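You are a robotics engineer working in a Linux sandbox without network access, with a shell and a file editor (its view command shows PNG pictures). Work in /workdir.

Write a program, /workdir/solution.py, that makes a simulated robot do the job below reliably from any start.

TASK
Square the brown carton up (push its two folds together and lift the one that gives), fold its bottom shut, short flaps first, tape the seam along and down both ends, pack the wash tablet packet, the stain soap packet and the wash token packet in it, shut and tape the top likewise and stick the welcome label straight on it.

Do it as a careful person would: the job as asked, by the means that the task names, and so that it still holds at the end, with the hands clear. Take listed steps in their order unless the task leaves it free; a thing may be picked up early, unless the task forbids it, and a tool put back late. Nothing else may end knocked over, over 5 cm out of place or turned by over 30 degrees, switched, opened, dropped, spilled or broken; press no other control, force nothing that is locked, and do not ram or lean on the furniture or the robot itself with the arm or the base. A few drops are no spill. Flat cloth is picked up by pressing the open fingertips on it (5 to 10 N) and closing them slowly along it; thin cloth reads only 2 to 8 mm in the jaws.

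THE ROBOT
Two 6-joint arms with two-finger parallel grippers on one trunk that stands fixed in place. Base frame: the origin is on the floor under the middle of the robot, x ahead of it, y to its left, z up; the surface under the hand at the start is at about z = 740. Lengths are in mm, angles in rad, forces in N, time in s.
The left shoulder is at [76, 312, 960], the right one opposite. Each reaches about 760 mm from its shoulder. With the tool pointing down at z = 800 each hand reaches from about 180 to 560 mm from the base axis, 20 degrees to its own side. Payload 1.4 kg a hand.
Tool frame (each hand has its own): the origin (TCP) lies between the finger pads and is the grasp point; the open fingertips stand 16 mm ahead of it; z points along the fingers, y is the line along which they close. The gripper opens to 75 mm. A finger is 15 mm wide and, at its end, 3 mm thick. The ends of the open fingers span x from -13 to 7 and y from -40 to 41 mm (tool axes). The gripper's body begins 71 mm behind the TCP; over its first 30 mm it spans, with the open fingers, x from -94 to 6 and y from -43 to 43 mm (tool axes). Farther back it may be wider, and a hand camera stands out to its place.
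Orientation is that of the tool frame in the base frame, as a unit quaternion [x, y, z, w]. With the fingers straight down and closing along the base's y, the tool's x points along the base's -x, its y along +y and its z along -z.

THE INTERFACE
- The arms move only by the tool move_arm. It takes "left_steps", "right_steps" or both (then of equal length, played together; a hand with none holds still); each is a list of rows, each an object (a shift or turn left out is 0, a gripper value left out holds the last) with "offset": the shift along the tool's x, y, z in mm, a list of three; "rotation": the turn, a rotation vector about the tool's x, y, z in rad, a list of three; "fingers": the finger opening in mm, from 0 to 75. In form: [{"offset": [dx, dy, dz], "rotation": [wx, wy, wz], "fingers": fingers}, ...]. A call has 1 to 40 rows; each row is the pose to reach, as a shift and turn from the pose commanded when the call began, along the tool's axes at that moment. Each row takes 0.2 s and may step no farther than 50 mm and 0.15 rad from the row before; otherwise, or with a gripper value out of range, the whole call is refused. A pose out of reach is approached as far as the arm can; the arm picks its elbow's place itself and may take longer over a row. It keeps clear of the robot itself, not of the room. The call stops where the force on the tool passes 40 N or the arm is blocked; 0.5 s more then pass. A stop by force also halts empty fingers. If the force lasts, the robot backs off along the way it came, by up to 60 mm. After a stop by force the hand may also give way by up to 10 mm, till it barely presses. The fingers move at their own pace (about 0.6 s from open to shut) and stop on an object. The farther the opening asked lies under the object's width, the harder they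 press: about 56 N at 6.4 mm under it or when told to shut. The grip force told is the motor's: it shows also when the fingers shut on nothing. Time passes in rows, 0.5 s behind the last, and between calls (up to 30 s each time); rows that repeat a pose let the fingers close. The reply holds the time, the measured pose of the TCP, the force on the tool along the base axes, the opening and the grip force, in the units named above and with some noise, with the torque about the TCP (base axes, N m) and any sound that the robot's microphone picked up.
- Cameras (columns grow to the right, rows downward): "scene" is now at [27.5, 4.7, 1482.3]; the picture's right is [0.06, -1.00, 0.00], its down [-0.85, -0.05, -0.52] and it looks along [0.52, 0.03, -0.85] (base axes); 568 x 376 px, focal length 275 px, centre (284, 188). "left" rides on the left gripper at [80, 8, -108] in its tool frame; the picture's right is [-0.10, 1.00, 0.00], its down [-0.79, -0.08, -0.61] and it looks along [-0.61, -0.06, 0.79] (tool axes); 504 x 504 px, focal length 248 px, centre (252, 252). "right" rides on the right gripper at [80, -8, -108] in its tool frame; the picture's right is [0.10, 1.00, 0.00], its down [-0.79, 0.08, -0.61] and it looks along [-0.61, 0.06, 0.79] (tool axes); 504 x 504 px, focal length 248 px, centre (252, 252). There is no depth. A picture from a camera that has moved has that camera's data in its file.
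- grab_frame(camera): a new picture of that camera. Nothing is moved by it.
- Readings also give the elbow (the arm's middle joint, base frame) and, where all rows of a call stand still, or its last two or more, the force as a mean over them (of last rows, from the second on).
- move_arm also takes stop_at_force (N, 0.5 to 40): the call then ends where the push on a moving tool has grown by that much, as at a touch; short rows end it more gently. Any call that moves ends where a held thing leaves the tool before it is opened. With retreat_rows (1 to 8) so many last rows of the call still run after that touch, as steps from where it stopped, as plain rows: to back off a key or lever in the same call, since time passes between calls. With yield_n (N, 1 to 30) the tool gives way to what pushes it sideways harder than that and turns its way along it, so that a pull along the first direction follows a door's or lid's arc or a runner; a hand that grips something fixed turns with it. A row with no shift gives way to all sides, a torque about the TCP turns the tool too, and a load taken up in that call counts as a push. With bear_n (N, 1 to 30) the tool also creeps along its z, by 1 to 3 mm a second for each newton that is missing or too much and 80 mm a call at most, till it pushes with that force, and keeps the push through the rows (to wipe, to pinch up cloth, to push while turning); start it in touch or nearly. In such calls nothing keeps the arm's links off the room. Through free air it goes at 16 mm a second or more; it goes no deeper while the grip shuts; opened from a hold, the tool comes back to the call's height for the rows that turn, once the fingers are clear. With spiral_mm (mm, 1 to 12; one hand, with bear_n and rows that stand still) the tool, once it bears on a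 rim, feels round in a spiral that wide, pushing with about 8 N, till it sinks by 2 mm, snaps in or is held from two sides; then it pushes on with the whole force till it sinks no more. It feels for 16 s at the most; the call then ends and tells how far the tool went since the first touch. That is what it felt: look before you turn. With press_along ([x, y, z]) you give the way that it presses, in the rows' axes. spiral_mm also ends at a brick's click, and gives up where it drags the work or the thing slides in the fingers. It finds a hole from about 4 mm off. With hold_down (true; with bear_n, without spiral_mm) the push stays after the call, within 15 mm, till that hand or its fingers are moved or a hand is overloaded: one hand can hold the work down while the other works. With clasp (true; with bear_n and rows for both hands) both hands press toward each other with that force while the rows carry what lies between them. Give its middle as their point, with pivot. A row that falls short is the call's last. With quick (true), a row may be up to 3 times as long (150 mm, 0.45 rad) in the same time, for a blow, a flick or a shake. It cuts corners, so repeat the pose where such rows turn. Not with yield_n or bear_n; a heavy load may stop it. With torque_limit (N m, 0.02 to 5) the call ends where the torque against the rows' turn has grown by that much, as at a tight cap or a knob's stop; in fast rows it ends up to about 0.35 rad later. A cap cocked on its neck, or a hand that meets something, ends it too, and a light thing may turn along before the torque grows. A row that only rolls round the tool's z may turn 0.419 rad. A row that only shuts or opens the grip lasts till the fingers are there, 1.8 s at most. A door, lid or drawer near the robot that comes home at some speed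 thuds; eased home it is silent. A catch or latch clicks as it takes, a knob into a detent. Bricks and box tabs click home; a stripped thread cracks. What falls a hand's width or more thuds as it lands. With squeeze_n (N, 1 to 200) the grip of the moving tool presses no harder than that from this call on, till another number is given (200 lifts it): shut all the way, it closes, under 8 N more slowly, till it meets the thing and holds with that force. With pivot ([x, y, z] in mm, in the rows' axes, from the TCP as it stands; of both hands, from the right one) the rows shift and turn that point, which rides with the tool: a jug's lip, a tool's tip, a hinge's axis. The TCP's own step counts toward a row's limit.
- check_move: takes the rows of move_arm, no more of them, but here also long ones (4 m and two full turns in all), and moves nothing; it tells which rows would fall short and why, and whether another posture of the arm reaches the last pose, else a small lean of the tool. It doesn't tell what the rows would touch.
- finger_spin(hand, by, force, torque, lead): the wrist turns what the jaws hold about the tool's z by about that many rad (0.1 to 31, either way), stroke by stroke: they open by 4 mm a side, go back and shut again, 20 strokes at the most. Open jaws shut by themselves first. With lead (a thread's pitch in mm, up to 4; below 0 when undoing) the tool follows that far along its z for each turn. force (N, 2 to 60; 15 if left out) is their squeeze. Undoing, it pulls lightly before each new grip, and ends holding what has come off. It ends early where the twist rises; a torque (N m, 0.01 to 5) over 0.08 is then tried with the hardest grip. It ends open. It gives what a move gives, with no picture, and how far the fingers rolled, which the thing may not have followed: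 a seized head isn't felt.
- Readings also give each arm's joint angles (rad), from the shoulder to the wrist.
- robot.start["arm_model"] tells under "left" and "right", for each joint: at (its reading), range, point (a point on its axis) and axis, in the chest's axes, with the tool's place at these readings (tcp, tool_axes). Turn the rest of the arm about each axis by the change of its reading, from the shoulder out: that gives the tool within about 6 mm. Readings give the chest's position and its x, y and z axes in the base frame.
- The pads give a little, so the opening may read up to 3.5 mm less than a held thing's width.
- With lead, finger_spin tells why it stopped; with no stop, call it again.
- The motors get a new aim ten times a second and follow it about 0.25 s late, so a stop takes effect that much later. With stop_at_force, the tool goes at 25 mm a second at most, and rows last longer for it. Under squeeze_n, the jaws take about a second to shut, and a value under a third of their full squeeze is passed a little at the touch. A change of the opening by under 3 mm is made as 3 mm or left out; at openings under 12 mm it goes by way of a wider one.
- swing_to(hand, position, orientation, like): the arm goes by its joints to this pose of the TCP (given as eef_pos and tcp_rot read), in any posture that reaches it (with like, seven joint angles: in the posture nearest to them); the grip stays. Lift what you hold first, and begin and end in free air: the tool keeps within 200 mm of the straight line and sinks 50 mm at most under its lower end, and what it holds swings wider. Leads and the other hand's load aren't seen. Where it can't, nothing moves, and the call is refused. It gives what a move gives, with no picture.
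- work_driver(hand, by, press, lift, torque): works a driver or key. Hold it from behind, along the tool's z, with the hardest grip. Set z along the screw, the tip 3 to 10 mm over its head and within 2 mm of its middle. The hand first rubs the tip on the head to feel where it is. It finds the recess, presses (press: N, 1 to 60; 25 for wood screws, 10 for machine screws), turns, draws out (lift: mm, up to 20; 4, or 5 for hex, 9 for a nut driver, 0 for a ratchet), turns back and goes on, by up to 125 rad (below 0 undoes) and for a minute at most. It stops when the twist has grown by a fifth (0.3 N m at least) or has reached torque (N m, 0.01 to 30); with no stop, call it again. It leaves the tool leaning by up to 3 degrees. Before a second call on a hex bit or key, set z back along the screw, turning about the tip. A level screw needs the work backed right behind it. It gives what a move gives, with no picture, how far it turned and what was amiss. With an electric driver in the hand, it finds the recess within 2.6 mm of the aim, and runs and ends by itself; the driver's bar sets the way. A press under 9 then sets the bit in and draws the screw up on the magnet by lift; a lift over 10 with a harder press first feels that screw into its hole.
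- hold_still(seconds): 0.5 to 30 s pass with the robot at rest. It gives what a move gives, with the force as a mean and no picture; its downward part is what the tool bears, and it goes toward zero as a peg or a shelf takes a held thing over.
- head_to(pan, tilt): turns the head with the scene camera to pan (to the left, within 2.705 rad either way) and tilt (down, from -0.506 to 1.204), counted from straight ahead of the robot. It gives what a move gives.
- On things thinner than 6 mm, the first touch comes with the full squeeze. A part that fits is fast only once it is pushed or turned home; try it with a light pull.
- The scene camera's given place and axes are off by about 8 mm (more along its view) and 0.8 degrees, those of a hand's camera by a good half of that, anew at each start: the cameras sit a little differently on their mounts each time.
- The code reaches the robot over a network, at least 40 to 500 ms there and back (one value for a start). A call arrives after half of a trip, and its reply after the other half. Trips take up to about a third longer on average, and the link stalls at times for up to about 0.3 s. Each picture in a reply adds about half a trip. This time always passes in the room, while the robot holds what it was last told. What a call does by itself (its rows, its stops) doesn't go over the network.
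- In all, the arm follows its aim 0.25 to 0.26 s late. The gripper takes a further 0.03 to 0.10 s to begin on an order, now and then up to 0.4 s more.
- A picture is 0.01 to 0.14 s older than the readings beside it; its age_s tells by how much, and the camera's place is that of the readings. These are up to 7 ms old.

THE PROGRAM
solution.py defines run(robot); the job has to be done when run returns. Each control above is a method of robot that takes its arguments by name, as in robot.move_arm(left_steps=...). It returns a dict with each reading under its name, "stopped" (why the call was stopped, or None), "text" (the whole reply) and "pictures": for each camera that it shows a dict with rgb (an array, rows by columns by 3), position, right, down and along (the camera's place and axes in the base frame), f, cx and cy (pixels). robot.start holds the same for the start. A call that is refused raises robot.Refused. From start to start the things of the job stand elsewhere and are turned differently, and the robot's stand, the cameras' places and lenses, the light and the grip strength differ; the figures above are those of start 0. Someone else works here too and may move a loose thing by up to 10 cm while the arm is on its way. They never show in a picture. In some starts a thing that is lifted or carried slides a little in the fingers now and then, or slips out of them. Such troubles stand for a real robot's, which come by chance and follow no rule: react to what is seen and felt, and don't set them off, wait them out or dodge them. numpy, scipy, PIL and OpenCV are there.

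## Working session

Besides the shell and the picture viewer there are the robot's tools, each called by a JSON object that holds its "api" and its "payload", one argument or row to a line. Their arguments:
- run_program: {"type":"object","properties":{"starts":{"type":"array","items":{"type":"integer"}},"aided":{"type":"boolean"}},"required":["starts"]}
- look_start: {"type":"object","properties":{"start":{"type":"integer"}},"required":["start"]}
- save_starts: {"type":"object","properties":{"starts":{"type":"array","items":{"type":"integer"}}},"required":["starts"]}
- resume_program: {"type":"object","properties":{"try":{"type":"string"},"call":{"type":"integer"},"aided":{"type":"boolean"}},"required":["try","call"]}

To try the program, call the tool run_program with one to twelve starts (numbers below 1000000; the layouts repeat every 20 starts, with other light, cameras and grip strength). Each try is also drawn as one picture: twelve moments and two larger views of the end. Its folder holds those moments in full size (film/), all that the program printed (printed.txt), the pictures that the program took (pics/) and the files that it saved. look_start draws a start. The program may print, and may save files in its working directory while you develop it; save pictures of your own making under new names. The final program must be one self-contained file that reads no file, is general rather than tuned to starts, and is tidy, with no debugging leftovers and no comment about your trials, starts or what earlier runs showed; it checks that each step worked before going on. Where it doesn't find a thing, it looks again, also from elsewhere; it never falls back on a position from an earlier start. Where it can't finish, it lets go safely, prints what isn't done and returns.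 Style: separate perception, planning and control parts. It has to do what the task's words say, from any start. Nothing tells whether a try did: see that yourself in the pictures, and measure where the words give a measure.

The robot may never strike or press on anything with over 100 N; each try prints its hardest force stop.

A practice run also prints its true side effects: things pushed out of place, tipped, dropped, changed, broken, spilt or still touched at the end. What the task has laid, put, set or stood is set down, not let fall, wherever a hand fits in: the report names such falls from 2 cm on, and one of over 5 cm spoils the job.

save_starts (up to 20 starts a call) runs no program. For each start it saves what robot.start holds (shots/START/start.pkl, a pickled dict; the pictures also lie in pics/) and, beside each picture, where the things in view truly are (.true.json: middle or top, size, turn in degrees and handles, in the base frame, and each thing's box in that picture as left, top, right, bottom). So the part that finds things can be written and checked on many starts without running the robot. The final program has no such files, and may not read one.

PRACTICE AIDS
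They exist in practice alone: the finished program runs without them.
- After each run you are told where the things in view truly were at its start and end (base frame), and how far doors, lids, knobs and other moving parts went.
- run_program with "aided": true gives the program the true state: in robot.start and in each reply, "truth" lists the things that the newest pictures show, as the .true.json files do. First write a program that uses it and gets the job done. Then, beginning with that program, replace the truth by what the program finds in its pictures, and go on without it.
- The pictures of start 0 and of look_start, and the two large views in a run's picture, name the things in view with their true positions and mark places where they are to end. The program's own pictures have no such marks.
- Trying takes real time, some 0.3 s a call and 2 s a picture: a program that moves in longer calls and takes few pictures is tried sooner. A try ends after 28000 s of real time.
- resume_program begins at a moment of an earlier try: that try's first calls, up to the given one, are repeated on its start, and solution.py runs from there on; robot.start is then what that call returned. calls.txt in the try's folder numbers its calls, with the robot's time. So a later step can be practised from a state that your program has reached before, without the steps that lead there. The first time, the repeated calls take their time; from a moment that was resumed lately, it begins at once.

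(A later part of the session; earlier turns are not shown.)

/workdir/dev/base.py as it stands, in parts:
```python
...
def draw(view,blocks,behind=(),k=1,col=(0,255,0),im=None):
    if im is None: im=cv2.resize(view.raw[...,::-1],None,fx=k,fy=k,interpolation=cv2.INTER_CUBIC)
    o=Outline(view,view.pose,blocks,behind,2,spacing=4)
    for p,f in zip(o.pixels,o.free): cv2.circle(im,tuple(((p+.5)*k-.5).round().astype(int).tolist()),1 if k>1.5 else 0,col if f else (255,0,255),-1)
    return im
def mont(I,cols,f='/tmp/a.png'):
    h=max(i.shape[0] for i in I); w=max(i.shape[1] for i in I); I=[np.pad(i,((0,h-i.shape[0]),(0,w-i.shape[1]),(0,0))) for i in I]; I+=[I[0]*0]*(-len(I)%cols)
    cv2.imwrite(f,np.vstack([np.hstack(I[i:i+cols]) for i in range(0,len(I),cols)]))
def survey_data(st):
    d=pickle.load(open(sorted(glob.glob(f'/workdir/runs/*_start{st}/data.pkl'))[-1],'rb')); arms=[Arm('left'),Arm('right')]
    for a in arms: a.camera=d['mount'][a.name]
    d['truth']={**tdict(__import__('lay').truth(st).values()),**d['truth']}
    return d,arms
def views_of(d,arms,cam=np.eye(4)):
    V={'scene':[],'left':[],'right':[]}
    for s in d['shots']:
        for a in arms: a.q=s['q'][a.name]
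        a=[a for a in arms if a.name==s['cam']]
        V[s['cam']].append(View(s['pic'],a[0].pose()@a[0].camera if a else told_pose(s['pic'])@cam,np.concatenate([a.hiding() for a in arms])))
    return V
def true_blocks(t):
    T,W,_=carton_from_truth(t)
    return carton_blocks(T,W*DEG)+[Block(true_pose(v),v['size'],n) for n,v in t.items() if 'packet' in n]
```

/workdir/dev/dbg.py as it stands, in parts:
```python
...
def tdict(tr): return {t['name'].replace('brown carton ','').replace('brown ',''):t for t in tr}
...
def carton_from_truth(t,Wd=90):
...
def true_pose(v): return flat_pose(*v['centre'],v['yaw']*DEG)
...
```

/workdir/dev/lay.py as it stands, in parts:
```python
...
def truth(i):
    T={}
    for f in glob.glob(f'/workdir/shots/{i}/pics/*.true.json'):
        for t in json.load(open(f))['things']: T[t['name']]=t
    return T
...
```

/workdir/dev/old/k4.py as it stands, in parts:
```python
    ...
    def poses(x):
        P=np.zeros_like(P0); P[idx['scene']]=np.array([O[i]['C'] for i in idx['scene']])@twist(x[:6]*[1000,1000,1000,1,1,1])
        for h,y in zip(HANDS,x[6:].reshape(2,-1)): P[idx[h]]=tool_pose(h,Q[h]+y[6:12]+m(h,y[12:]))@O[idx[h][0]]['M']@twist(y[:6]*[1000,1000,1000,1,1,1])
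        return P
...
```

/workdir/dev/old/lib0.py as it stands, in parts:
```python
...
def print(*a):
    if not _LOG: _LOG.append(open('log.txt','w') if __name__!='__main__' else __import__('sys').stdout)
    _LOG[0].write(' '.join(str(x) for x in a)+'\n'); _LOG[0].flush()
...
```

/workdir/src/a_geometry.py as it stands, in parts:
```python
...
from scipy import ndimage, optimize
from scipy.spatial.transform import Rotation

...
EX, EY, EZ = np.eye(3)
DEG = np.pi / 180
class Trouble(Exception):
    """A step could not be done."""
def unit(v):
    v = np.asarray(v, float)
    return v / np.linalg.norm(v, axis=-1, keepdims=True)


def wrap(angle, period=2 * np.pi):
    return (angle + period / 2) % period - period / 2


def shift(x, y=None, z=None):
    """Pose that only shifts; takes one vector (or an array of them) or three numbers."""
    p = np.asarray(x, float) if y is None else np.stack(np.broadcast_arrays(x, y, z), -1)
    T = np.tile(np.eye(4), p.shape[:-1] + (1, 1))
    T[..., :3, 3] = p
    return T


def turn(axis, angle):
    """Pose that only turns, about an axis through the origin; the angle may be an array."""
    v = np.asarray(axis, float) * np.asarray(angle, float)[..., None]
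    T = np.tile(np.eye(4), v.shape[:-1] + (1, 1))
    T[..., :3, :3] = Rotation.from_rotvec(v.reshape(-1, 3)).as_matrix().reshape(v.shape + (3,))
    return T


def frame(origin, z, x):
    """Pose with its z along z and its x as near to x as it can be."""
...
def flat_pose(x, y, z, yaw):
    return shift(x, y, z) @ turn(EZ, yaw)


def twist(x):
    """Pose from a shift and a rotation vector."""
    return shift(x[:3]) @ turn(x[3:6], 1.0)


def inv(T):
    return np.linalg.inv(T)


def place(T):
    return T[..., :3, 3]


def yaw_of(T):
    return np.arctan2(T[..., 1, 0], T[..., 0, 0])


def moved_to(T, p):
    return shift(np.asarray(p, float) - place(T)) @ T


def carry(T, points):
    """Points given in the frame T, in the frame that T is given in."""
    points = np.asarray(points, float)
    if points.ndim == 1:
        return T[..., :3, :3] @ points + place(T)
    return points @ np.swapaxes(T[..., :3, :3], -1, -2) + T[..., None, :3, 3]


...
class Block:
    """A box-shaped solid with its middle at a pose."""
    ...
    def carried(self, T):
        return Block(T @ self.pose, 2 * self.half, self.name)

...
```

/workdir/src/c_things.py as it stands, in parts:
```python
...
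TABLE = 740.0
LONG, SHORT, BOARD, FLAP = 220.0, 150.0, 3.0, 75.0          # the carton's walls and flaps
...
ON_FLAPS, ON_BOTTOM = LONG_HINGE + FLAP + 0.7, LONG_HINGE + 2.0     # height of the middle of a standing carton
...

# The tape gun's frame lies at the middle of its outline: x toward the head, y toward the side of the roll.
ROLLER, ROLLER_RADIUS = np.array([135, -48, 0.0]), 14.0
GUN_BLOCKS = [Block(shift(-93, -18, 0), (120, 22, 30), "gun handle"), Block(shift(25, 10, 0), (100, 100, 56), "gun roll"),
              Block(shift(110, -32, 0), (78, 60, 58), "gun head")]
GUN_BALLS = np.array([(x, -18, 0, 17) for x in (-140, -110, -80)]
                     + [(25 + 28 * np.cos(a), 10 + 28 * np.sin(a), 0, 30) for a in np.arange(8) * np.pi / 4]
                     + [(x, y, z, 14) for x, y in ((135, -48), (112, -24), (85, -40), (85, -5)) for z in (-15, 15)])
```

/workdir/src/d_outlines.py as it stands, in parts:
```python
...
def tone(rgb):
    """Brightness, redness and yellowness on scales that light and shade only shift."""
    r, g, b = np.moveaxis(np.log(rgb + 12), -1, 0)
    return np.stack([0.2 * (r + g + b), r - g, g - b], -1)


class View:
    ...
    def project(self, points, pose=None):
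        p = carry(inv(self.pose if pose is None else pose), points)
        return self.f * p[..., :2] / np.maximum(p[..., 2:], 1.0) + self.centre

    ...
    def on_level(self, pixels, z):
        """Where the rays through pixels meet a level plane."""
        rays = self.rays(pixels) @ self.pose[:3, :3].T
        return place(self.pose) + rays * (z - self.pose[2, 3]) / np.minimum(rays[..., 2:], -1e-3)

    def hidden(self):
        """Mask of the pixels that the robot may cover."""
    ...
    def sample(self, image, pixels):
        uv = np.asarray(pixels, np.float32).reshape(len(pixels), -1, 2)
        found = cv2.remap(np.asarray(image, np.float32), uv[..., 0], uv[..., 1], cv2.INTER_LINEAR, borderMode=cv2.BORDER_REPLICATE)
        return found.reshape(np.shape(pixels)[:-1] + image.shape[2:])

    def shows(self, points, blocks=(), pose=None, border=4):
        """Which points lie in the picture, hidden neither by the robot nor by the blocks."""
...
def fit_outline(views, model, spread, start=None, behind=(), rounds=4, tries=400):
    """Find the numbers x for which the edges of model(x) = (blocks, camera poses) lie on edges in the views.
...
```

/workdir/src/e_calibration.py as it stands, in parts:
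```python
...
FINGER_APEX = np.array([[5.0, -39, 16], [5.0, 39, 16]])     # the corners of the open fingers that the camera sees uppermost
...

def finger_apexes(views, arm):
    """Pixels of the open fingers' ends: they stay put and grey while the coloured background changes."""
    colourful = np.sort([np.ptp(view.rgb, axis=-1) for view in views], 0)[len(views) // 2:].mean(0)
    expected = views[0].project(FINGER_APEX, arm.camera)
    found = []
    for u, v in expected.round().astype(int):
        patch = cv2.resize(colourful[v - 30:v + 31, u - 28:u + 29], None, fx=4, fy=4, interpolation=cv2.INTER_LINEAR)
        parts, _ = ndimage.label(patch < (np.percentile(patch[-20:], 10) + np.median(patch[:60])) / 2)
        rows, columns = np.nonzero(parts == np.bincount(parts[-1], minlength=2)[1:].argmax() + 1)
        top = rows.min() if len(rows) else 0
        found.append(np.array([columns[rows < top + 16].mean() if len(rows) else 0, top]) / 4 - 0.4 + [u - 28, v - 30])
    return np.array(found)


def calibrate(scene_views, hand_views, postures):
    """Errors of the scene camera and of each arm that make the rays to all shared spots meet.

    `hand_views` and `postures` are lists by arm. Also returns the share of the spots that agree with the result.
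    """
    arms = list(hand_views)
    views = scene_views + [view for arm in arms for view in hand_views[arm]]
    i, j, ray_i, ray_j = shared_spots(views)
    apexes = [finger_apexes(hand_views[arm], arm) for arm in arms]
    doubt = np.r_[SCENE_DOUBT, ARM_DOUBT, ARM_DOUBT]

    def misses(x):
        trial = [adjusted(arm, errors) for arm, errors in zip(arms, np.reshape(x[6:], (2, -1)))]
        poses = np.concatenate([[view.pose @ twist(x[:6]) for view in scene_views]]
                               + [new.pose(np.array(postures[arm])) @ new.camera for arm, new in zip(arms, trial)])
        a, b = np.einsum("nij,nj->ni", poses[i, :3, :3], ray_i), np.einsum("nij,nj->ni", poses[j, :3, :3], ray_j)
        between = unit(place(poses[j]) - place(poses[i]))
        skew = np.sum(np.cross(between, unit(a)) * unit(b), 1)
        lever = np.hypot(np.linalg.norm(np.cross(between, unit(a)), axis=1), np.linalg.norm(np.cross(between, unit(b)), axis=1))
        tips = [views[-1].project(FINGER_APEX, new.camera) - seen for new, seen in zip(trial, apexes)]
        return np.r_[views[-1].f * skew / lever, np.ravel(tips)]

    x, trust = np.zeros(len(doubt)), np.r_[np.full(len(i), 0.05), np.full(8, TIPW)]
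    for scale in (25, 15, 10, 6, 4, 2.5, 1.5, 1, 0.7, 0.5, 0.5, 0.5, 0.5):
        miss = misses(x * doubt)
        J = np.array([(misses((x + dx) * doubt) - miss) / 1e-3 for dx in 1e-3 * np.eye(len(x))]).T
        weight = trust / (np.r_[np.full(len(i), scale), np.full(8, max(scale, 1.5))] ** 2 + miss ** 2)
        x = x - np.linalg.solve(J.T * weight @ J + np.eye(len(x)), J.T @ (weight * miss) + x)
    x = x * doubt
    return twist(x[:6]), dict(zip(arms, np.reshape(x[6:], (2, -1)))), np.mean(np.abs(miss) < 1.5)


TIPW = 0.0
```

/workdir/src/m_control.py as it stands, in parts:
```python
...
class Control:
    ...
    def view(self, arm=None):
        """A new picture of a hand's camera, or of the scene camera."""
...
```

View /tmp/a.png

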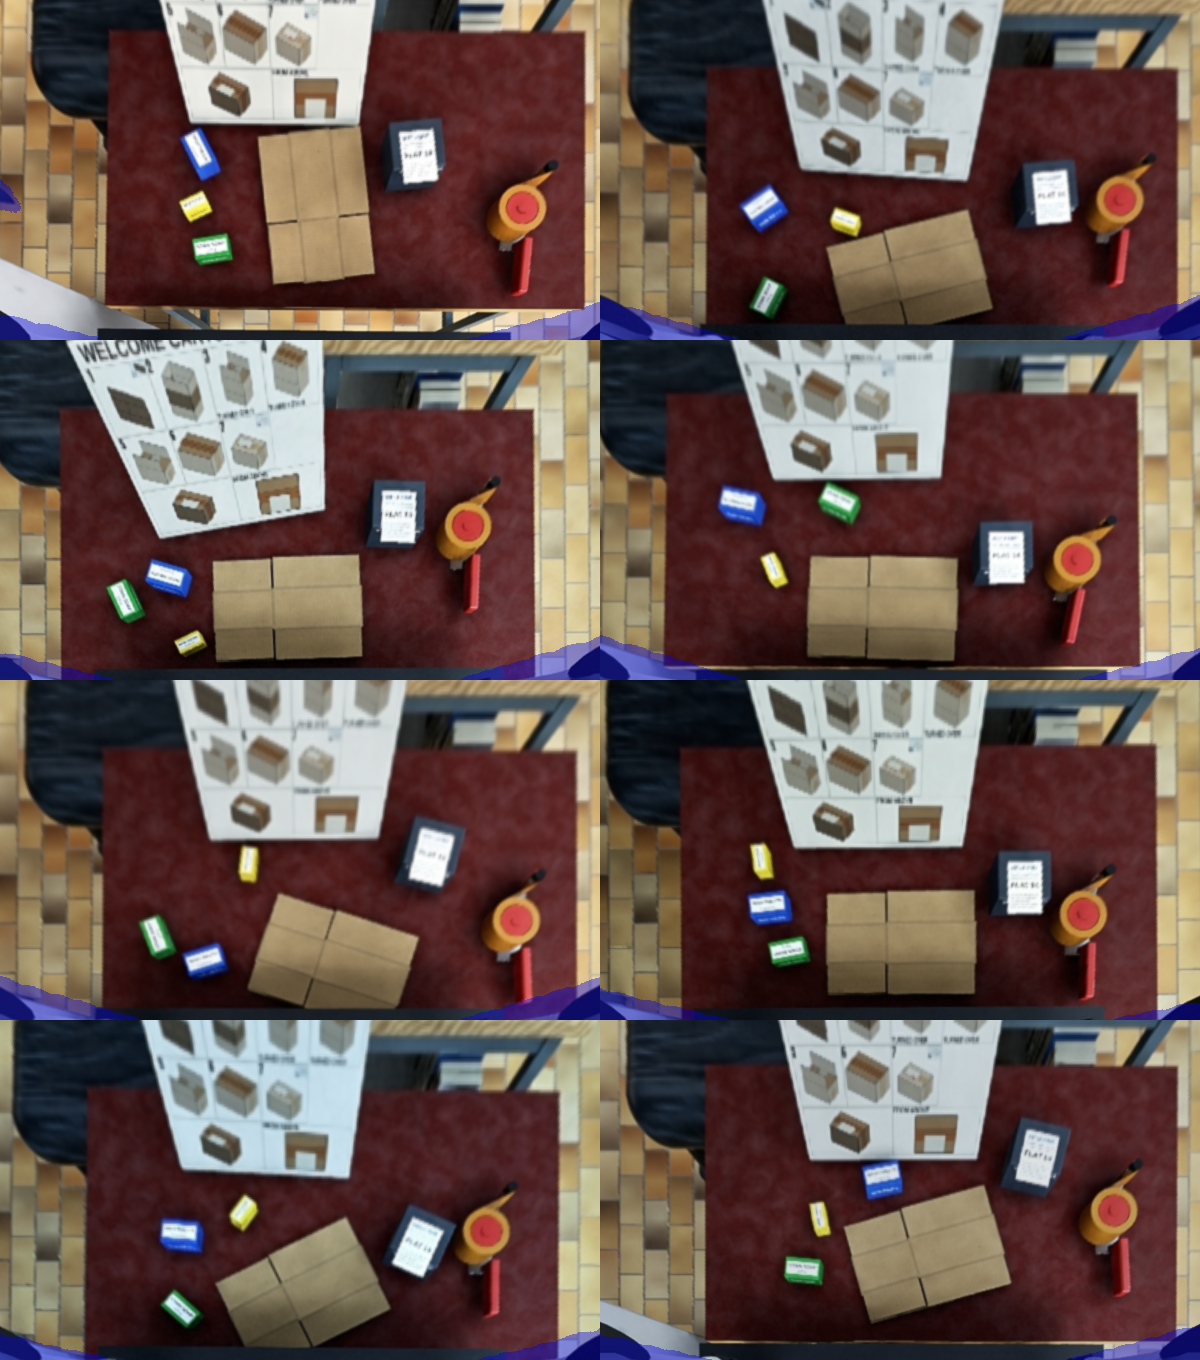

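```bash
cd /workdir/dev; cat > v2.py <<'E'
exec(open('/workdir/dev/base.py').read())
np.set_printoptions(precision=2)
S={}; I=[]
for st in range(10):
    d,arms=survey_data(st); k=pickle.load(open(f'k/{st}.pkl','rb')); V=views_of(d,k['arms'],k['cam']); t=d['truth']; B=true_blocks(t)
    c=shift(450,50,750)
    for n in V:
        x,H,f=fit_outline(V[n][:5],lambda x:(B,[c@twist(x)@inv(c)@v.pose for v in V[n][:5]]),[8,8,8,.015,.015,.015],tries=60)
        for v in V[n]: v.pose=c@twist(x)@inv(c)@v.pose
    T,W,_=carton_from_truth(t); G=true_pose(t['red tape gun']); L=true_pose(t['welcome label']); F=true_pose(t['label feeder'])
    P={'carton':carry(T,[[0,0,0],[60,0,60],[-100,0,-20]]),'handle':carry(G,[[-100,-18,12]]),'roll':carry(G,[[25,52,26],[-17,10,26]]),'label':carry(L,[[25,48,0],[-28,-48,0]]),'feeder':carry(F,[[0,48,30]]),'table':np.array([[330,-330,740.],[700,-560,740],[560,450,740]])}
    for n in t:
        if 'packet' in n: h=np.array(t[n]['size'])/2; P[n]=carry(true_pose(t[n]),[[h[0],0,-3],[-h[0],0,-3],[0,h[1],-3],[0,-h[1],-3]])
    for cam in V:
      for v in V[cam]:
        for n,p in P.items():
            s=v.shows(p,[b for b in B if 'packet' in b.name])
            if 'packet' in n: s&=np.sum(unit(place(v.pose)-p)*unit(p-t[n]['centre']),1)>.4
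            if s.any(): S.setdefault((n,cam=='scene'),[]).extend(tone(v.sample(v.rgb,v.project(p[s]))))
    if st in(1,5,6):
        for v in sorted(V['right']+V['left'],key=lambda v:-v.shows(carry(G,GUN_BALLS[:,:3])).mean()*1000+np.linalg.norm(place(v.pose)-place(G)))[:2]:
            u=v.project(place(G)*.5+.5*place(F)).astype(int); im=draw(v,[b.carried(G) for b in GUN_BLOCKS]+[Block(L,(76,114,1)),Block(F,(120,118,75))],k=2); u=np.clip(u*2,250,1008-250); I.append(im[u[1]-250:u[1]+250,u[0]-250:u[0]+250])
for n,v in sorted(S.items()): print(n,len(v),*np.percentile(v,[8,50,92],0).T)
mont(I,3); print({k:v for k,v in t.items() if 'label' in k or 'gun' in k or 'leaf' in k})
E
python3 v2.py
```

```text
('carton', False) 440 [2.64 2.98 3.07] [0.08 0.12 0.16] [0.23 0.27 0.3 ]
('carton', True) 60 [2.89 2.98 3.04] [0.09 0.12 0.16] [0.24 0.28 0.3 ]
('feeder', False) 95 [2.59 2.87 3.27] [-0.25 -0.15 -0.01] [-0.25 -0.15 -0.01]
('feeder', True) 20 [2.55 2.6  2.65] [-0.26 -0.22 -0.18] [-0.26 -0.22 -0.2 ]
('handle', False) 19 [2.87 3.13 3.23] [0.22 0.27 0.65] [-0.06 -0.05 -0.01]
('handle', True) 20 [2.85 2.88 2.94] [0.75 0.87 0.91] [-0.05 -0.02 -0.01]
('label', False) 186 [3.24 3.32 3.35] [-0.05 -0.02  0.01] [-0.03 -0.01  0.  ]
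('label', True) 40 [3.26 3.32 3.34] [-0.06 -0.02 -0.  ] [-0.03 -0.01  0.  ]
('roll', False) 62 [3.01 3.19 3.28] [0.05 0.16 0.26] [-0.04  0.05  0.2 ]
('roll', True) 40 [2.82 2.95 2.99] [0.25 0.34 0.5 ] [0.58 0.67 0.74]
('stain soap packet', False) 73 [1.99 2.58 2.92] [-1.11 -1.01 -0.54] [0.29 0.65 0.77]
('stain soap packet', True) 6 [2.42 2.52 2.93] [-1.01 -0.94 -0.5 ] [0.34 0.66 0.68]
('table', False) 106 [2.27 2.51 3.06] [0.03 0.58 0.79] [-0.09 -0.04  0.02]
('table', True) 58 [2.27 2.43 2.53] [0.6  0.69 0.82] [-0.06 -0.02  0.  ]
('wash tablet packet', False) 89 [2.31 2.65 3.1 ] [-0.72 -0.62 -0.2 ] [-0.99 -0.86 -0.36]
('wash tablet packet', True) 12 [2.68 2.82 3.04] [-0.69 -0.55 -0.27] [-0.89 -0.74 -0.42]
('wash token packet', False) 109 [2.67 2.92 3.05] [0.03 0.06 0.1 ] [1.06 1.21 1.37]
('wash token packet', True) 10 [3.02 3.03 3.06] [0.02 0.04 0.07] [0.89 1.03 1.2 ]
{'welcome label': {'name': 'welcome label', 'centre': [575.0, -240.0, 815.0], 'size': [76.0, 114.0, 0.0], 'yaw': -100.0, 'tilt': 0, 'foot_top_z': [814.0, 816.0]}, 'label feeder': {'name': 'label feeder', 'centre': [601.0, -245.0, 777.0], 'size': [120.0, 118.0, 75.0], 'yaw': -100.0, 'tilt': 0, 'foot_top_z': [740.0, 815.0]}, 'red tape gun': {'name': 'red tape gun', 'centre': [454.0, -474.0, 769.0], 'size': [307.0, 125.0, 58.0], 'yaw': -15.0, 'tilt': 0, 'foot_top_z': [740.0, 798.0], 'handles': [[359.0, -466.0, 769.0]]}, 'leaflet': {'name': 'leaflet', 'centre': [776.0, 136.0, 873.0], 'size': [420.0, 193.0, 265.0], 'yaw': -92.0, 'tilt': 0, 'foot_top_z': [740.0, 1005.0]}}
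```

View /tmp/a.png

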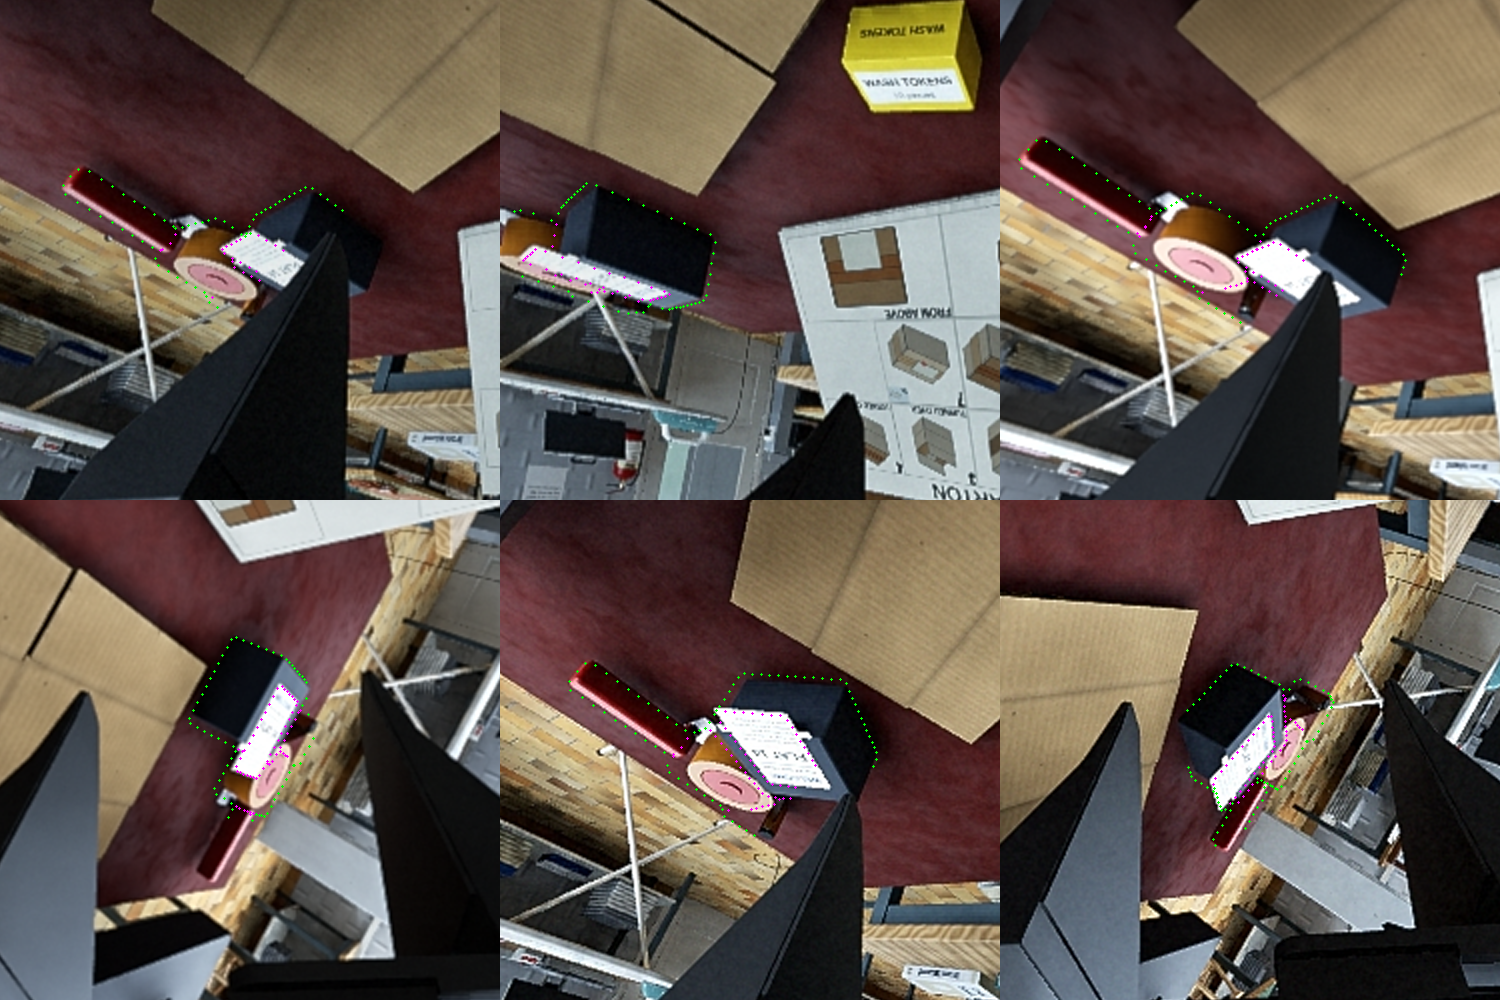

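```bash
cd /workdir/dev; python3 lay.py; cat > v3.py <<'E'
exec(open('/workdir/dev/base.py').read())
import lay
for st in range(20):
    t=tdict(lay.truth(st).values()); f=lambda n:('%4d %4d %4d'%(*t[n]['centre'][:2],t[n]['yaw']) if n in t else '      ?       ')
    a=t['carton']['yaw']*DEG; c=np.array(t['carton']['centre'][:2])+75*np.array([np.cos(a),np.sin(a)])
    print('%2d'%st,'C %4d %4d %4d'%(*c,a/DEG),'| F',f('label feeder'),'| G',f('red tape gun'),'| L',f('leaflet'),'|',*[f(n)[:9]+',' for n in('wash tablet packet','stain soap packet','wash token packet')])
E
python3 v3.py
```

```text
 0 C  496  -28    7 | F  592 -252  -84 | G       ?        | L       ?        |  613  256,  381  224,  487  267,
 1 C  305  -17  -76 | F  490 -338  -85 | G       ?        | L  664   40  -94 |  471  342,  250  331,  440  140,
 2 C  336   28  -88 | F  542 -229  -92 | G       ?        | L  645  157  -80 |  406  318,  351  425,  246  266,
 3 C  340   47  -92 | F  452 -238  -89 | G  397 -412  -12 | L       ?        |  589  393,  597  152,  431  313,
 4 C  298  -81 -108 | F  542 -305 -104 | G       ?        | L  711   16  -89 |  298  231,  359  350,  541  126,
 5 C  345   -5  -90 | F  466 -285  -90 | G       ?        | L  684   50  -90 |  429  314,  321  269,  545  335,
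 6 C  316   -1  -63 | F  426 -272 -114 | G       ?        | L       ?        |  458  297,  273  295,  517  146,
 7 C  410  -64  -74 | F  622 -315 -103 | G       ?        | L       ?        |  590   48,  366  242,  494  202,
 8 C  476   22  -90 | F       ?        | G       ?        | L       ?        |  575  414,  348  355,  683  122,
 9 C  359  -35  -77 | F  601 -245 -100 | G       ?        | L       ?        |  454  390,  581  218,  429  257,Traceback (most recent call last):
  File "/workdir/dev/v3.py", line 5, in <module>
    a=t['carton']['yaw']*DEG; c=np.array(t['carton']['centre'][:2])+75*np.array([np.cos(a),np.sin(a)])
      ~^^^^^^^^^^
KeyError: 'carton'
```

View /tmp/a.png

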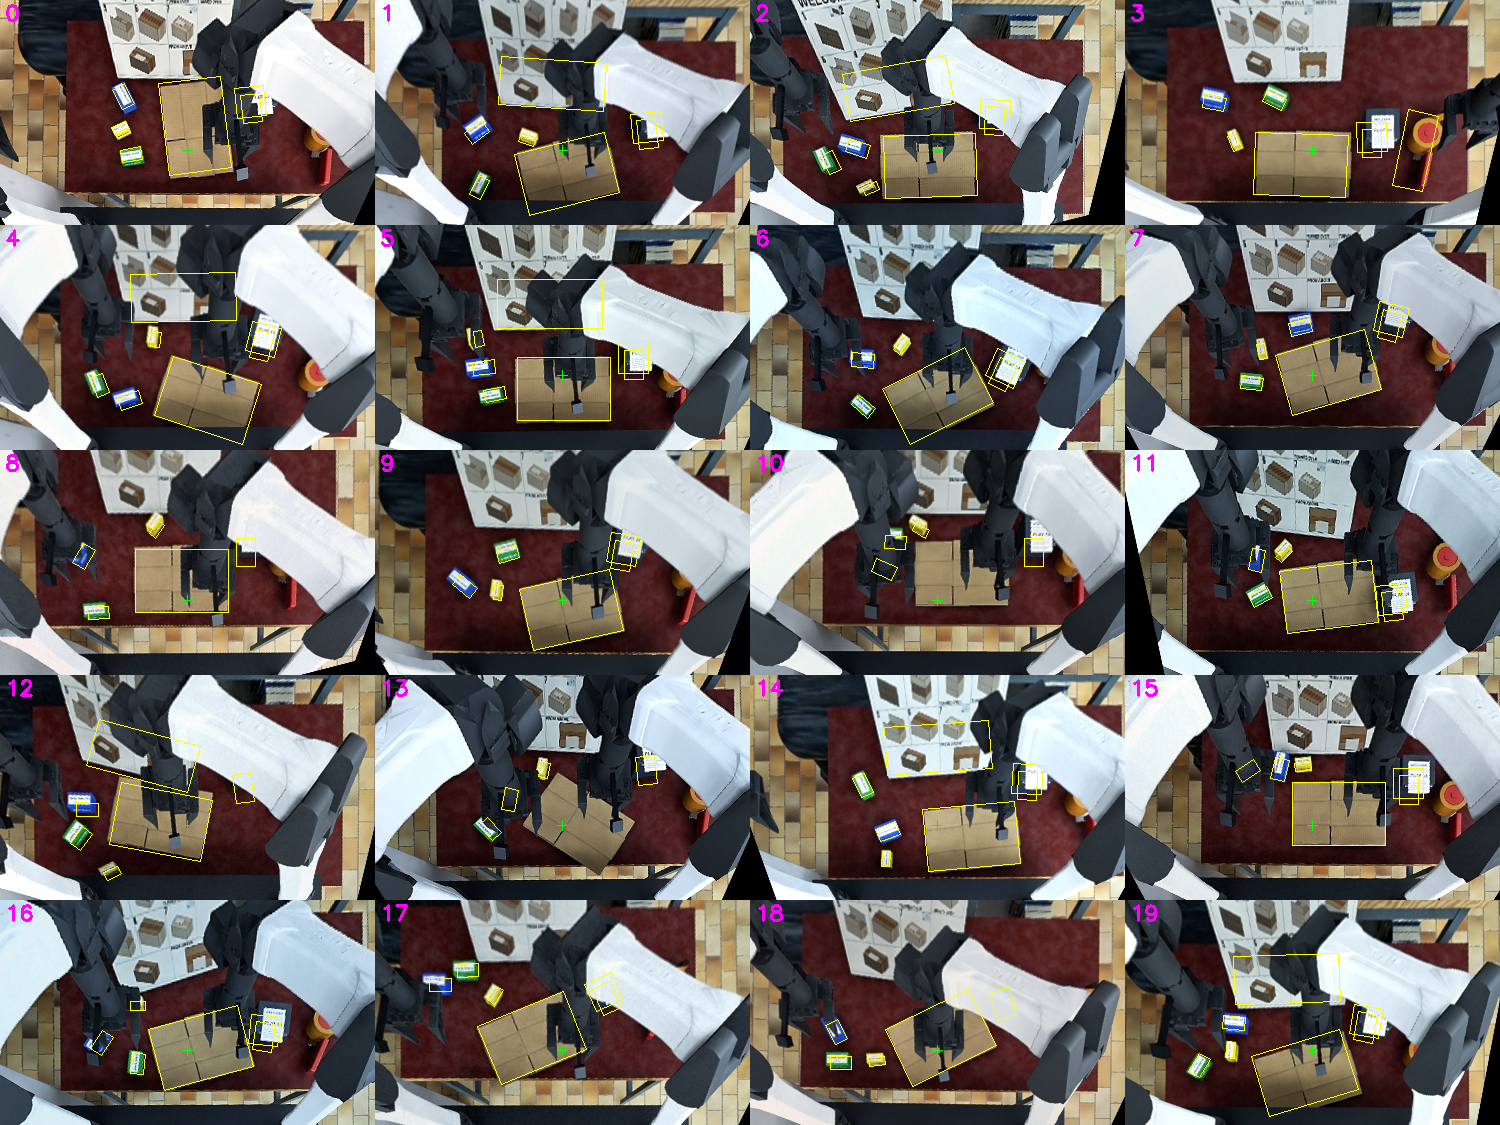

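```bash
cd /workdir; python3 - <<'E'
import re
s=open('src/e_calibration.py').read()
s=re.sub(r'FINGER_APEX = .*\n','',s,1)
a=s.index('def finger_apexes'); b=s.index('def calibrate(')
s=s[:a]+s[b:]
s=s.replace("    apexes = [finger_apexes(hand_views[arm], arm) for arm in arms]\n","")
s=s.replace("""        tips = [views[-1].project(FINGER_APEX, new.camera) - seen for new, seen in zip(trial, apexes)]
        return np.r_[views[-1].f * skew / lever, np.ravel(tips)]
""","""        return views[-1].f * skew / lever
""")
s=s.replace("x, trust = np.zeros(len(doubt)), np.r_[np.full(len(i), 0.05), np.full(8, TIPW)]","x = np.zeros(len(doubt))")
s=s.replace("weight = trust / (np.r_[np.full(len(i), scale), np.full(8, max(scale, 1.5))] ** 2 + miss ** 2)","weight = 0.05 / (scale ** 2 + miss ** 2)")
s=s.replace("\n\nTIPW = 0.0\n","\n\n")
open('src/e_calibration.py','w').write(s)
E
tail -28 src/e_calibration.py | head -5
cd dev; cat > v4.py <<'E'
exec(open('/workdir/dev/base.py').read())
np.set_printoptions(precision=2)
# truth-gauged views, cached
for st in range(10):
    d,arms=survey_data(st); k=pickle.load(open(f'k/{st}.pkl','rb')); V=views_of(d,k['arms'],k['cam']); t=d['truth']; B=true_blocks(t); c=shift(450,50,750)
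    for n in V:
        x,H,f=fit_outline(V[n],lambda x:(B,[c@twist(x)@inv(c)@v.pose for v in V[n]]),[8,8,8,.015,.015,.015],tries=60)
        for v in V[n]: v.pose=c@twist(x)@inv(c)@v.pose
    pickle.dump((V,t),open(f'k/v{st}.pkl','wb'))
    A=V['scene'][:1]+V['left']+V['right']; P=[v.pose for v in A]
    L=true_pose(t['leaflet'])
    def leaf(x): return [Block(L@shift(x[0],-96+x[1],-133)@turn(EX,-(27*DEG+x[2]))@shift(0,2,(297+x[3])/2),(420+x[4],4,297+x[3]))]
    x,H,f=fit_outline(A,lambda x:(leaf(x),P),[5,10,.1,15,5],behind=B,tries=100); print(st,'leaflet',x,f)
E
python3 v4.py
```

```text
    `hand_views` and `postures` are lists by arm. Also returns the share of the spots that agree with the result.
    """
    arms = list(hand_views)
    views = scene_views + [view for arm in arms for view in hand_views[arm]]
0 leaflet [ 0.87 -1.09  0.05 10.87  0.  ] 0.8443935926773455
1 leaflet [ 0.32 -1.94  0.03 25.04  0.  ] 0.7660862982588947
2 leaflet [ 0.63 -2.14  0.05 17.5   0.  ] 0.7709750566893424
3 leaflet [ 1.11 -2.52  0.05 19.88  0.  ] 0.7484276729559748
4 leaflet [ 0.13 -4.6   0.09 27.15  0.  ] 0.7252289758534555
5 leaflet [ 0.8  -0.93  0.02  4.78  0.  ] 0.827116212338594
6 leaflet [ 1.77 -6.93  0.11 35.07  0.  ] 0.6833199033037872
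7 leaflet [ 0.54 -0.27  0.04  8.99  0.  ] 0.823069403714565
8 leaflet [ 0.58 -2.84  0.05  9.97  0.  ] 0.861664712778429
9 leaflet [ 1.65 -2.27  0.04 22.98  0.  ] 0.7691542288557214<stdin>:3: DeprecationWarning: 'count' is passed as positional argument
```

```bash
cd /workdir; python3 - <<'E'
s=open('src/c_things.py').read()
a=s.index("# The tape gun's frame")
s=s[:a]+'''class Thing:
    """A rigid thing that rests on the table: its visible blocks, their colours and the height of its frame."""

    def __init__(self, name, level, colours, parts, bulk=None, period=np.pi):
        self.name, self.level, self.colours, self.period = name, level, colours, period
        self.parts, self.bulk = parts, bulk or parts        # parts are fitted to pictures; bulk is kept clear of
        self.size = 2 * parts[0].half

    def outline(self, pose):
        return [b.carried(pose) for b in self.parts]

    def blocks(self, pose):
        return [b.carried(pose) for b in self.bulk]


def packet(name, colour, size):
    return Thing(name, TABLE + size[2] / 2, [colour], [Block(np.eye(4), size)])


TABLETS, SOAP, TOKENS = PACKETS = [packet("wash tablet packet", "blue", (88, 54, 36)), packet("stain soap packet", "green", (84, 50, 30)),
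                                   packet("wash token packet", "yellow", (62, 34, 30))]
FLAT_CARTON = Thing("carton", TABLE + 5, ["card"], [Block(np.eye(4), (LONG + SHORT, 2 * ON_FLAPS - 3, 8))])
LEAFLET = Thing("leaflet", TABLE, ["white"], [Block(turn(EY, 29.5 * DEG) @ shift(2, 0, 152), (4, 420, 304))], period=2 * np.pi)
LEAFLET.bulk = [Block(turn(EY, 29.5 * DEG) @ shift(30, 0, 152), (60, 420, 304))]

# The label's frame has y along its length, toward the back of the feeder over whose front it hangs.
LABEL = Thing("label", TABLE + 75, ["white"], [Block(np.eye(4), (76, 114, 0.6))])
FEEDER_BLOCK = Block(shift(0, 26, -38), (120, 118, 75))
LABEL.bulk = LABEL.parts + [FEEDER_BLOCK]

# The tape gun's frame lies at the middle of its outline: x toward the head, y toward the side of the roll.
ROLLER, ROLLER_RADIUS, GUN_WEIGHT = np.array([135, -48, 0.0]), 14.0, 4.7
GUN_HANDLE = Block(shift(-93, -18, 0), (120, 22, 30))
GUN = Thing("tape gun", TABLE + 29, ["tape", "red"],
            [GUN_HANDLE] + [Block(shift(25, 10, 0) @ turn(EZ, k * np.pi / 6) @ shift(42, 0, 0), (20, 27, 48)) for k in range(12)],
            [GUN_HANDLE, Block(shift(25, 10, 0), (100, 100, 56)), Block(shift(110, -32, 0), (78, 60, 58))], 2 * np.pi)
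'''+s[s.index("GUN_BALLS ="):]
open('src/c_things.py','w').write(s)
E
cat > src/f_finders.py <<'E'
# ======================================================================================================================
# Perception: finding the things
# ======================================================================================================================

COLOURS = {     # least and greatest brightness, redness and yellowness
    "table": ((1.8, 0.42, -0.2), (2.7, 1.2, 0.14)), "card": ((2.2, -0.02, 0.15), (3.25, 0.25, 0.44)),
    "tape": ((2.2, 0.2, 0.47), (3.15, 0.75, 1.1)), "red": ((2.72, 0.55, -0.2), (3.2, 1.4, 0.2)),
    "white": ((3.05, -0.14, -0.14), (4, 0.09, 0.11)), "blue": ((1.8, -1.3, -1.4), (3.2, -0.28, -0.42)),
    "green": ((1.8, -1.5, 0.2), (3.2, -0.42, 1.1)), "yellow": ((2.3, -0.12, 0.72), (3.3, 0.17, 1.8))}


def coloured(view, colours):
    tones = tone(view.rgb)
    return np.any([((tones > COLOURS[c][0]) & (tones < COLOURS[c][1])).all(-1) for c in colours], 0) & ~view.hidden()


def patches(mask, bridge=1):
    """The pixels of each connected patch of a mask, largest first; gaps of some pixels are bridged."""
    labels, _ = ndimage.label(cv2.dilate(np.uint8(mask), np.ones((bridge, bridge))))
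    labels *= mask
    sizes = np.bincount(labels.ravel())[1:]
    return [np.argwhere(labels == k + 1)[:, ::-1] for k in np.argsort(-sizes)[:12] if sizes[k] >= 12]


def filled(view, pixels, mask=None):
    """Mask of the convex hull of some pixels, drawn into a given mask or a new one."""
    mask = np.zeros(view.size[::-1], np.uint8) if mask is None else mask
    return cv2.fillConvexPoly(mask, cv2.convexHull(np.int32(8 * np.clip(pixels, -3000, 3000))), 1, shift=3)


def silhouette(view, blocks):
    mask = np.zeros(view.size[::-1], np.uint8)
    for block in blocks:
        filled(view, view.project(block.corners()), mask)
    return mask > 0


def find_table(view):
    """Corners of the part of the table top that the view shows."""
    found = patches(ndimage.binary_opening(coloured(view, ["table"]), iterations=2), 3)
    if not found or len(found[0]) < 4000:
        raise Trouble("the table is not in sight")
    return cv2.convexHull(np.float32(view.on_level(found[0], TABLE)[:, :2]))[:, 0]


def inside(table, points):
    """How far points lie within the table's rim."""
    rim = ConvexHull(table).equations
    return -(np.asarray(points)[..., :2] @ rim[:, :2].T + rim[:, 2]).max(-1)


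def rough_poses(view, thing, table, behind=()):
    """Poses at which a thing's silhouette covers a patch of its colours, each with the share of overlap; best first."""
    corners = np.concatenate([b.corners() for b in thing.parts])
    top = thing.level + corners[:, 2].max()
    space = np.array([(x, y, z) for x, y in table for z in (TABLE, top)])
    mask = coloured(view, thing.colours)
    if np.all(carry(inv(view.pose), space)[:, 2] > 0):
        mask &= filled(view, view.project(space)) > 0
    known = ~view.hidden() & ~silhouette(view, behind)
    span = view.f * np.ptp(corners, axis=0).max() / (view.pose[2, 3] - top + 100)
    found = []
    for pixels in patches(mask & known, 1 + int(min(span / 10, 12)))[:4]:
        patch = filled(view, pixels) > 0
        if len(thing.parts) > 1:
            patch[:] = False
            patch[pixels[:, 1], pixels[:, 0]] = True
        patch &= known
        middle = view.on_level(np.argwhere(patch).mean(0)[::-1], (thing.level + top) / 2)
        tried = []
        for yaw in np.arange(0, thing.period - 1e-3, 7.5 * DEG):
            pose = flat_pose(*middle[:2], thing.level, yaw)
            for _ in range(3):
                drawn = silhouette(view, thing.outline(pose)) & known
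                moments = cv2.moments(np.uint8(drawn))
                if moments["m00"]:
                    centre = np.array([moments["m10"], moments["m01"]]) / moments["m00"]
                    pose = shift(middle - view.on_level(centre, middle[2])) @ pose
            tried.append(((drawn & patch).sum() / (drawn | patch).sum(), pose))
        scores = np.array([score for score, _ in tried])
        found += [tried[k] for k in np.flatnonzero((scores >= np.roll(scores, 1)) & (scores > np.roll(scores, -1)))]
    return sorted([f for f in found if inside(table, place(f[1])) > -30], key=lambda f: -f[0])


def slid(pose, x):
    """A pose shifted over the table by x[0], x[1] and turned about the vertical through it by x[2]."""
    return moved_to(turn(EZ, x[2]) @ pose, place(pose) + [x[0], x[1], 0])


def refine(views, thing, pose, behind=(), spread=(8, 8, 0.15)):
    """The pose near a given one at which a thing's outline fits the views, and the share of the outline found."""
    x, _, share = fit_outline(views, lambda x: (thing.outline(slid(pose, x)), [v.pose for v in views]), spread, None, behind, tries=150)
    return slid(pose, x), share


def find(views, thing, table, behind=()):
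    """The pose of a thing that is sought in the first view and fitted to all; None if it is not seen."""
    guesses = rough_poses(views[0], thing, table, behind)
    fits = [(overlap, *refine(views, thing, pose, behind)) for overlap, pose in guesses[:3] if overlap > max(0.4, guesses[0][0] - 0.15)]
    if fits:
        _, pose, share = max(fits, key=lambda f: f[0] + f[2])
        if share > 0.45:
            return pose


def bottom_first(views, flat):
    """The flat carton's pose with its x toward the fold that gives: its top layer is slit a short wall from the other."""
    def slit_brightness(pose):
        points = carry(pose, [(SHORT - (LONG + SHORT) / 2 + dx, y, 3) for dx in range(-8, 9, 2) for y in (-110, -80, 80, 110)])
        tones = [np.where(v.shows(points), tone(v.sample(v.rgb, v.project(points)))[:, 0], np.nan).reshape(-1, 4) for v in views]
        return np.nansum(np.min(tones, 1) - np.median(tones, 1))
    return min((flat, flat @ turn(EZ, np.pi)), key=slit_brightness)


def level_frame(scene_view, hand_views, poses):
    """Settle heights and slopes, which rays alone leave open, by the things that lie on the table.

    Returns a correction of all poses, a further one of the scene camera, and the things' poses.
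    """
    things, middle = list(poses), shift(450, 0, TABLE)

    def unpack(x):
        common = middle @ twist(np.r_[0, 0, x[:3], 0]) @ inv(middle)
        return common, twist(x[3:9]), {t: slid(poses[t], d) for t, d in zip(things, x[9:].reshape(-1, 3))}

    def model(x, count):
        common, camera, placed = unpack(x)
        cameras = [common @ v.pose for v in hand_views] + [common @ scene_view.pose @ camera]
        return [b for t in things for b in t.outline(placed[t])], cameras[:count]

    def together(y):
        return np.r_[y[:3], np.zeros(6), np.tile([y[3], y[4], 0], len(things))]

    rough, _, _ = fit_outline(hand_views, lambda y: model(together(y), len(hand_views)), [8, 0.015, 0.015, 5, 5], rounds=2, tries=100)
    spread = np.r_[8, 0.015, 0.015, 5, 5, 8, 0.01, 0.01, 0.01, np.tile([8, 8, 0.1], len(things))]
    x, _, _ = fit_outline(hand_views + [scene_view], lambda x: model(x, None), spread, together(rough), rounds=4, tries=30)
    return unpack(x)


E
sed -i 's/^from scipy.spatial.transform import Rotation/from scipy.spatial import ConvexHull\nfrom scipy.spatial.transform import Rotation/' src/a_geometry.py
cd dev; cat >> dbg.py <<'E'
def true_things(t):
    P={}
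    for th,n in [(p,p.name) for p in PACKETS]+[(LABEL,'welcome label'),(GUN,'red tape gun')]:
        if n in t: P[th]=true_pose(t[n])
    if 'leaflet' in t: P[LEAFLET]=moved_to(true_pose(t['leaflet'])@turn(EZ,np.pi/2),carry(true_pose(t['leaflet']),[0,-97,-133]))
    if 'carton' in t: P[FLAT_CARTON]=true_pose(t['carton'])@shift(75,0,3)
    return P
def perr(a,b,per=2*np.pi): return np.r_[(place(a)-place(b))[:2],wrap(yaw_of(a)-yaw_of(b),per)/DEG]
E
cat > v5.py <<'E'
exec(open('/workdir/dev/base.py').read())
for st in map(int,sys.argv[1:]):
    d,arms=survey_data(st); k=pickle.load(open(f'k/{st}.pkl','rb')); V=views_of(d,k['arms'],k['cam']); t0=time.time()
    v=V['scene'][0]; table=find_table(v); TT=true_things(d['truth']); P={}
    for th in [LEAFLET,FLAT_CARTON,LABEL,GUN]+PACKETS:
        P[th]=find([v],th,table,LEAFLET.outline(P[LEAFLET]) if P.get(LEAFLET) is not None else ())
    t1=time.time(); print(st,'front %d'%table[:,0].min(),*[(perr(P[t],TT[t],t.period) if P[t] is not None else 'NONE') for t in P],'%.0fs'%(t1-t0))
    H=V['left']+V['right']; common,cam,Q=level_frame(v,H,{t:P[t] for t in [FLAT_CARTON]+PACKETS if P[t] is not None})
    for w in H+[v]: w.pose=common@w.pose
    v.pose=v.pose@cam; Q[FLAT_CARTON]=bottom_first(H+[v],Q[FLAT_CARTON])
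    B=true_blocks(d['truth']); c=shift(450,50,750); out=[]
    for n in V:
        W=V[n] if n!='scene' else [v]
        x,_,f=fit_outline(W,lambda x:(B,[c@twist(x)@inv(c)@w.pose for w in W]),[8,8,8,.015,.015,.015],tries=60); out+=[n[0],x[:3],x[3:]/DEG]
    print('    ',*[perr(Q[t],TT[t],np.pi*(2 if t is FLAT_CARTON else 1)) for t in Q],'%.0fs'%(time.time()-t1),*out)
E
(python3 v5.py 0 1 2 3 4 > /tmp/o1 2>&1 & python3 v5.py 5 6 7 8 9 > /tmp/o2 2>&1; wait; cat /tmp/o1 /tmp/o2)
```

```text
0 front 233 [ -8.3 -15.    0.8] [ -9.4 -11.   -1. ] [-11.2 -12.7  -0.2] [ -2.5 -17.4  -1.2] [-10.4 -11.9  -0.3] [-8.1 -7.8 -1.3] [-16.8 -13.9  19.9] 1s
     [-11.4  -9.2  -1.6] [ -7.4 -10.7  -1. ] [-6.5 -7.3 -0.7] [-5.2 -8.3 -0.3] 3s s [10.9  8.  -0.6] [-0.1 -0.4  1. ] l [8.9 8.4 0.2] [-0.3 -0.5  0.8] r [ 9.4  9.5 -0. ] [-0.5 -0.6  0.6]
1 front 190 NONE [13.1 -2.6 -4.1] [-2.6 -2.6  0.2] [ 43.3 -17.1  -5.1] NONE [ 2.9 -4.9 -1. ] [-1.2 -5.8 -1. ] 1s
     [ 4.6 -2.8  1. ] [ 6.3  1.8 -2.2] [ 5.  -3.2 -0.4] 2s s [-3.8  2.3 -1.6] [ 0.2 -0.1  0.3] l [-4.4  3.6  0.8] [-0.2 -0.5  0.5] r [-4.   4.4 -0.1] [-0.7 -0.7  0.2]
2 front 170 [-5.8  5.3  0.1] [-6.5  4.4  0. ] [-7.7  5.9  0.3] [ 5.5  5.7 -1.3] [-8.3  3.3  0.4] [-9.1  3.8  1. ] [-9.1 -1.1 45.5] 1s
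     [-7.7  4.5  1.1] [-9.   4.3  0.5] [-9.4  6.1  0.6] [-10.9  -1.7  47.8] 2s s [ 6.8 -5.5 -0.4] [-0.1 -0.3 -0.5] l [ 6.9 -4.6  1.3] [-0.2 -1.1 -0.3] r [ 6.8 -3.7  1.7] [-0.4 -1.3 -0.5]
3 front 188 [-13.7  -2.4  -0.3] [-9.2 -2.4  0.3] [-10.2  -1.6  -0.2] [ 26.6 -22.9  -5.4] [-16.   -6.8  -1.4] [-14.4  -2.4  -2.9] [-12.   -2.9  -0.2] 2s
     [-7.1 -2.4  1.2] [-6.6 -0.5 -0.2] [-7.5 -1.3 -0.1] [-6.8 -0.4 -0.2] 2s s [ 8.6  1.9 -3.3] [ 0.2 -0.3 -0.1] l [ 8.7  1.1 -0.6] [-0.1 -0.2  0.1] r [ 8.5  2.5 -0.1] [-0.5 -0.1 -0.1]
4 front 182 [-6.7  1.8 -0.5] [-5.1 -0.6  0.7] [-9.6  0.9 -0.2] [ 4.6 -3.9 16.4] NONE [-7.7  0.5  1.2] [-13.2   0.4  -4. ] 2s
     [-7.7 -3.   0.8] [-6.   3.8  0.4] [-6.5  1.2 -0.6] 2s s [ 9.2  0.5 -3.1] [-0.1 -0.1  0. ] l [ 7.6 -1.  -1.3] [-0.5 -0.2 -0.1] r [ 6.8 -1.1 -0.4] [-0.3 -0.   0.1]
5 front 153 [-0.2  4.8  0.8] [-1.5  3.3  0.5] [-1.3  4.   0.3] [39.  -6.3 -3.7] [-5.   4.1  0.1] [-4.5  3.7 -1.2] [-7.8  4.3 -4.2] 1s
     [4.3 3.9 1.7] [0.4 6.2 0.7] [0.3 4.7 0.5] [1.1 7.6 0.3] 2s s [-1.5 -5.4 -3.4] [ 0.2  0.1 -0.5] l [-2.2 -6.1 -0.3] [-0.3 -0.6 -0.6] r [-2.6 -5.  -0.5] [-0.3 -0.2 -0.6]
6 front 169 [-5.6 -7.  -0.3] [-4.4 -4.3 -0.7] [-7.9 -2.9  0.1] [24.9 -3.8 -1.2] [-6.8 -8.  -3.7] [-2.3 -5.3 -1.4] [-9.4 -7.9 10.6] 1s
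     [-1.5 -4.4  0.3] [ 0.2 -6.  -1.5] [ 0.8 -3.5  1. ] [-1.4 -6.2 -0.4] 2s s [0.  4.3 1. ] [0.1 0.  0.3] l [1.  5.8 0.9] [-0.4 -0.6  0.3] r [0.6 5.7 1.1] [-0.3 -0.6  0.1]
7 front 201 [ 2.6 -4.1  0.3] [ 4.1 -3.1  0.1] [ 0.1 -1.1 -0.5] [38.5  5.2  0.6] [-15.1  -4.5 -23.3] [ 3.1 -5.3 -1.2] [ 1.5 -4.3 -1.1] 1s
     [ 8.3 -2.   0.9] [ 6.6 -2.8 -0.4] [ 7.9 -1.3 -0.6] [ 8.7 -1.1 -0.5] 4s s [-7.2  1.4 -1.1] [0.  0.5 0.1] l [-6.6  1.2 -0.7] [-0.3 -0.1  0.3] r [-6.5  2.4 -1.2] [-0.3 -0.3  0.2]
8 front 290 [-4.9  8.2  1. ] [-6.3  4.5  1.5] [-5.5  8.2  0.6] [29.4 11.4  2.1] [-20.1  -3.7 -14.9] [-11.2   1.5   1.3] [-12.8   7.2   9.5] 1s
     [-5.   5.   1.3] [-9.3  7.4  0.8] [-11.2   5.7   3.6] [-9.1  7.2 -0.2] 2s s [ 7.  -5.7 -1.7] [ 0.2  0.3 -0.4] l [ 6.  -5.9 -1.6] [-0.4 -0.8 -0.6] r [ 6.4 -5.  -1.4] [-0.6 -0.7 -0.6]
9 front 193 [  4.8 -11.    0.3] [ 1.8 -4.9 -1.2] [-1.7 -8.3 -1.5] [ 36.  -33.4  -7.5] [ 5.5 -8.4  0.1] [ -4.6 -10.8  -8.5] [ 3.2 -6.  -1.4] 1s
     [ 2.4 -3.5 -0. ] [ 9.8 -1.9 -0.3] [ 5.7 -7.1 -1.7] [ 6.1 -4.  -1. ] 1s s [-2.6  4.5 -2.6] [ 0.1 -0.2  0.8] l [-3.9  5.   0.1] [-0.3 -0.6  0.8] r [-3.6  5.7 -0.4] [-0.6 -0.9  0.7]
```

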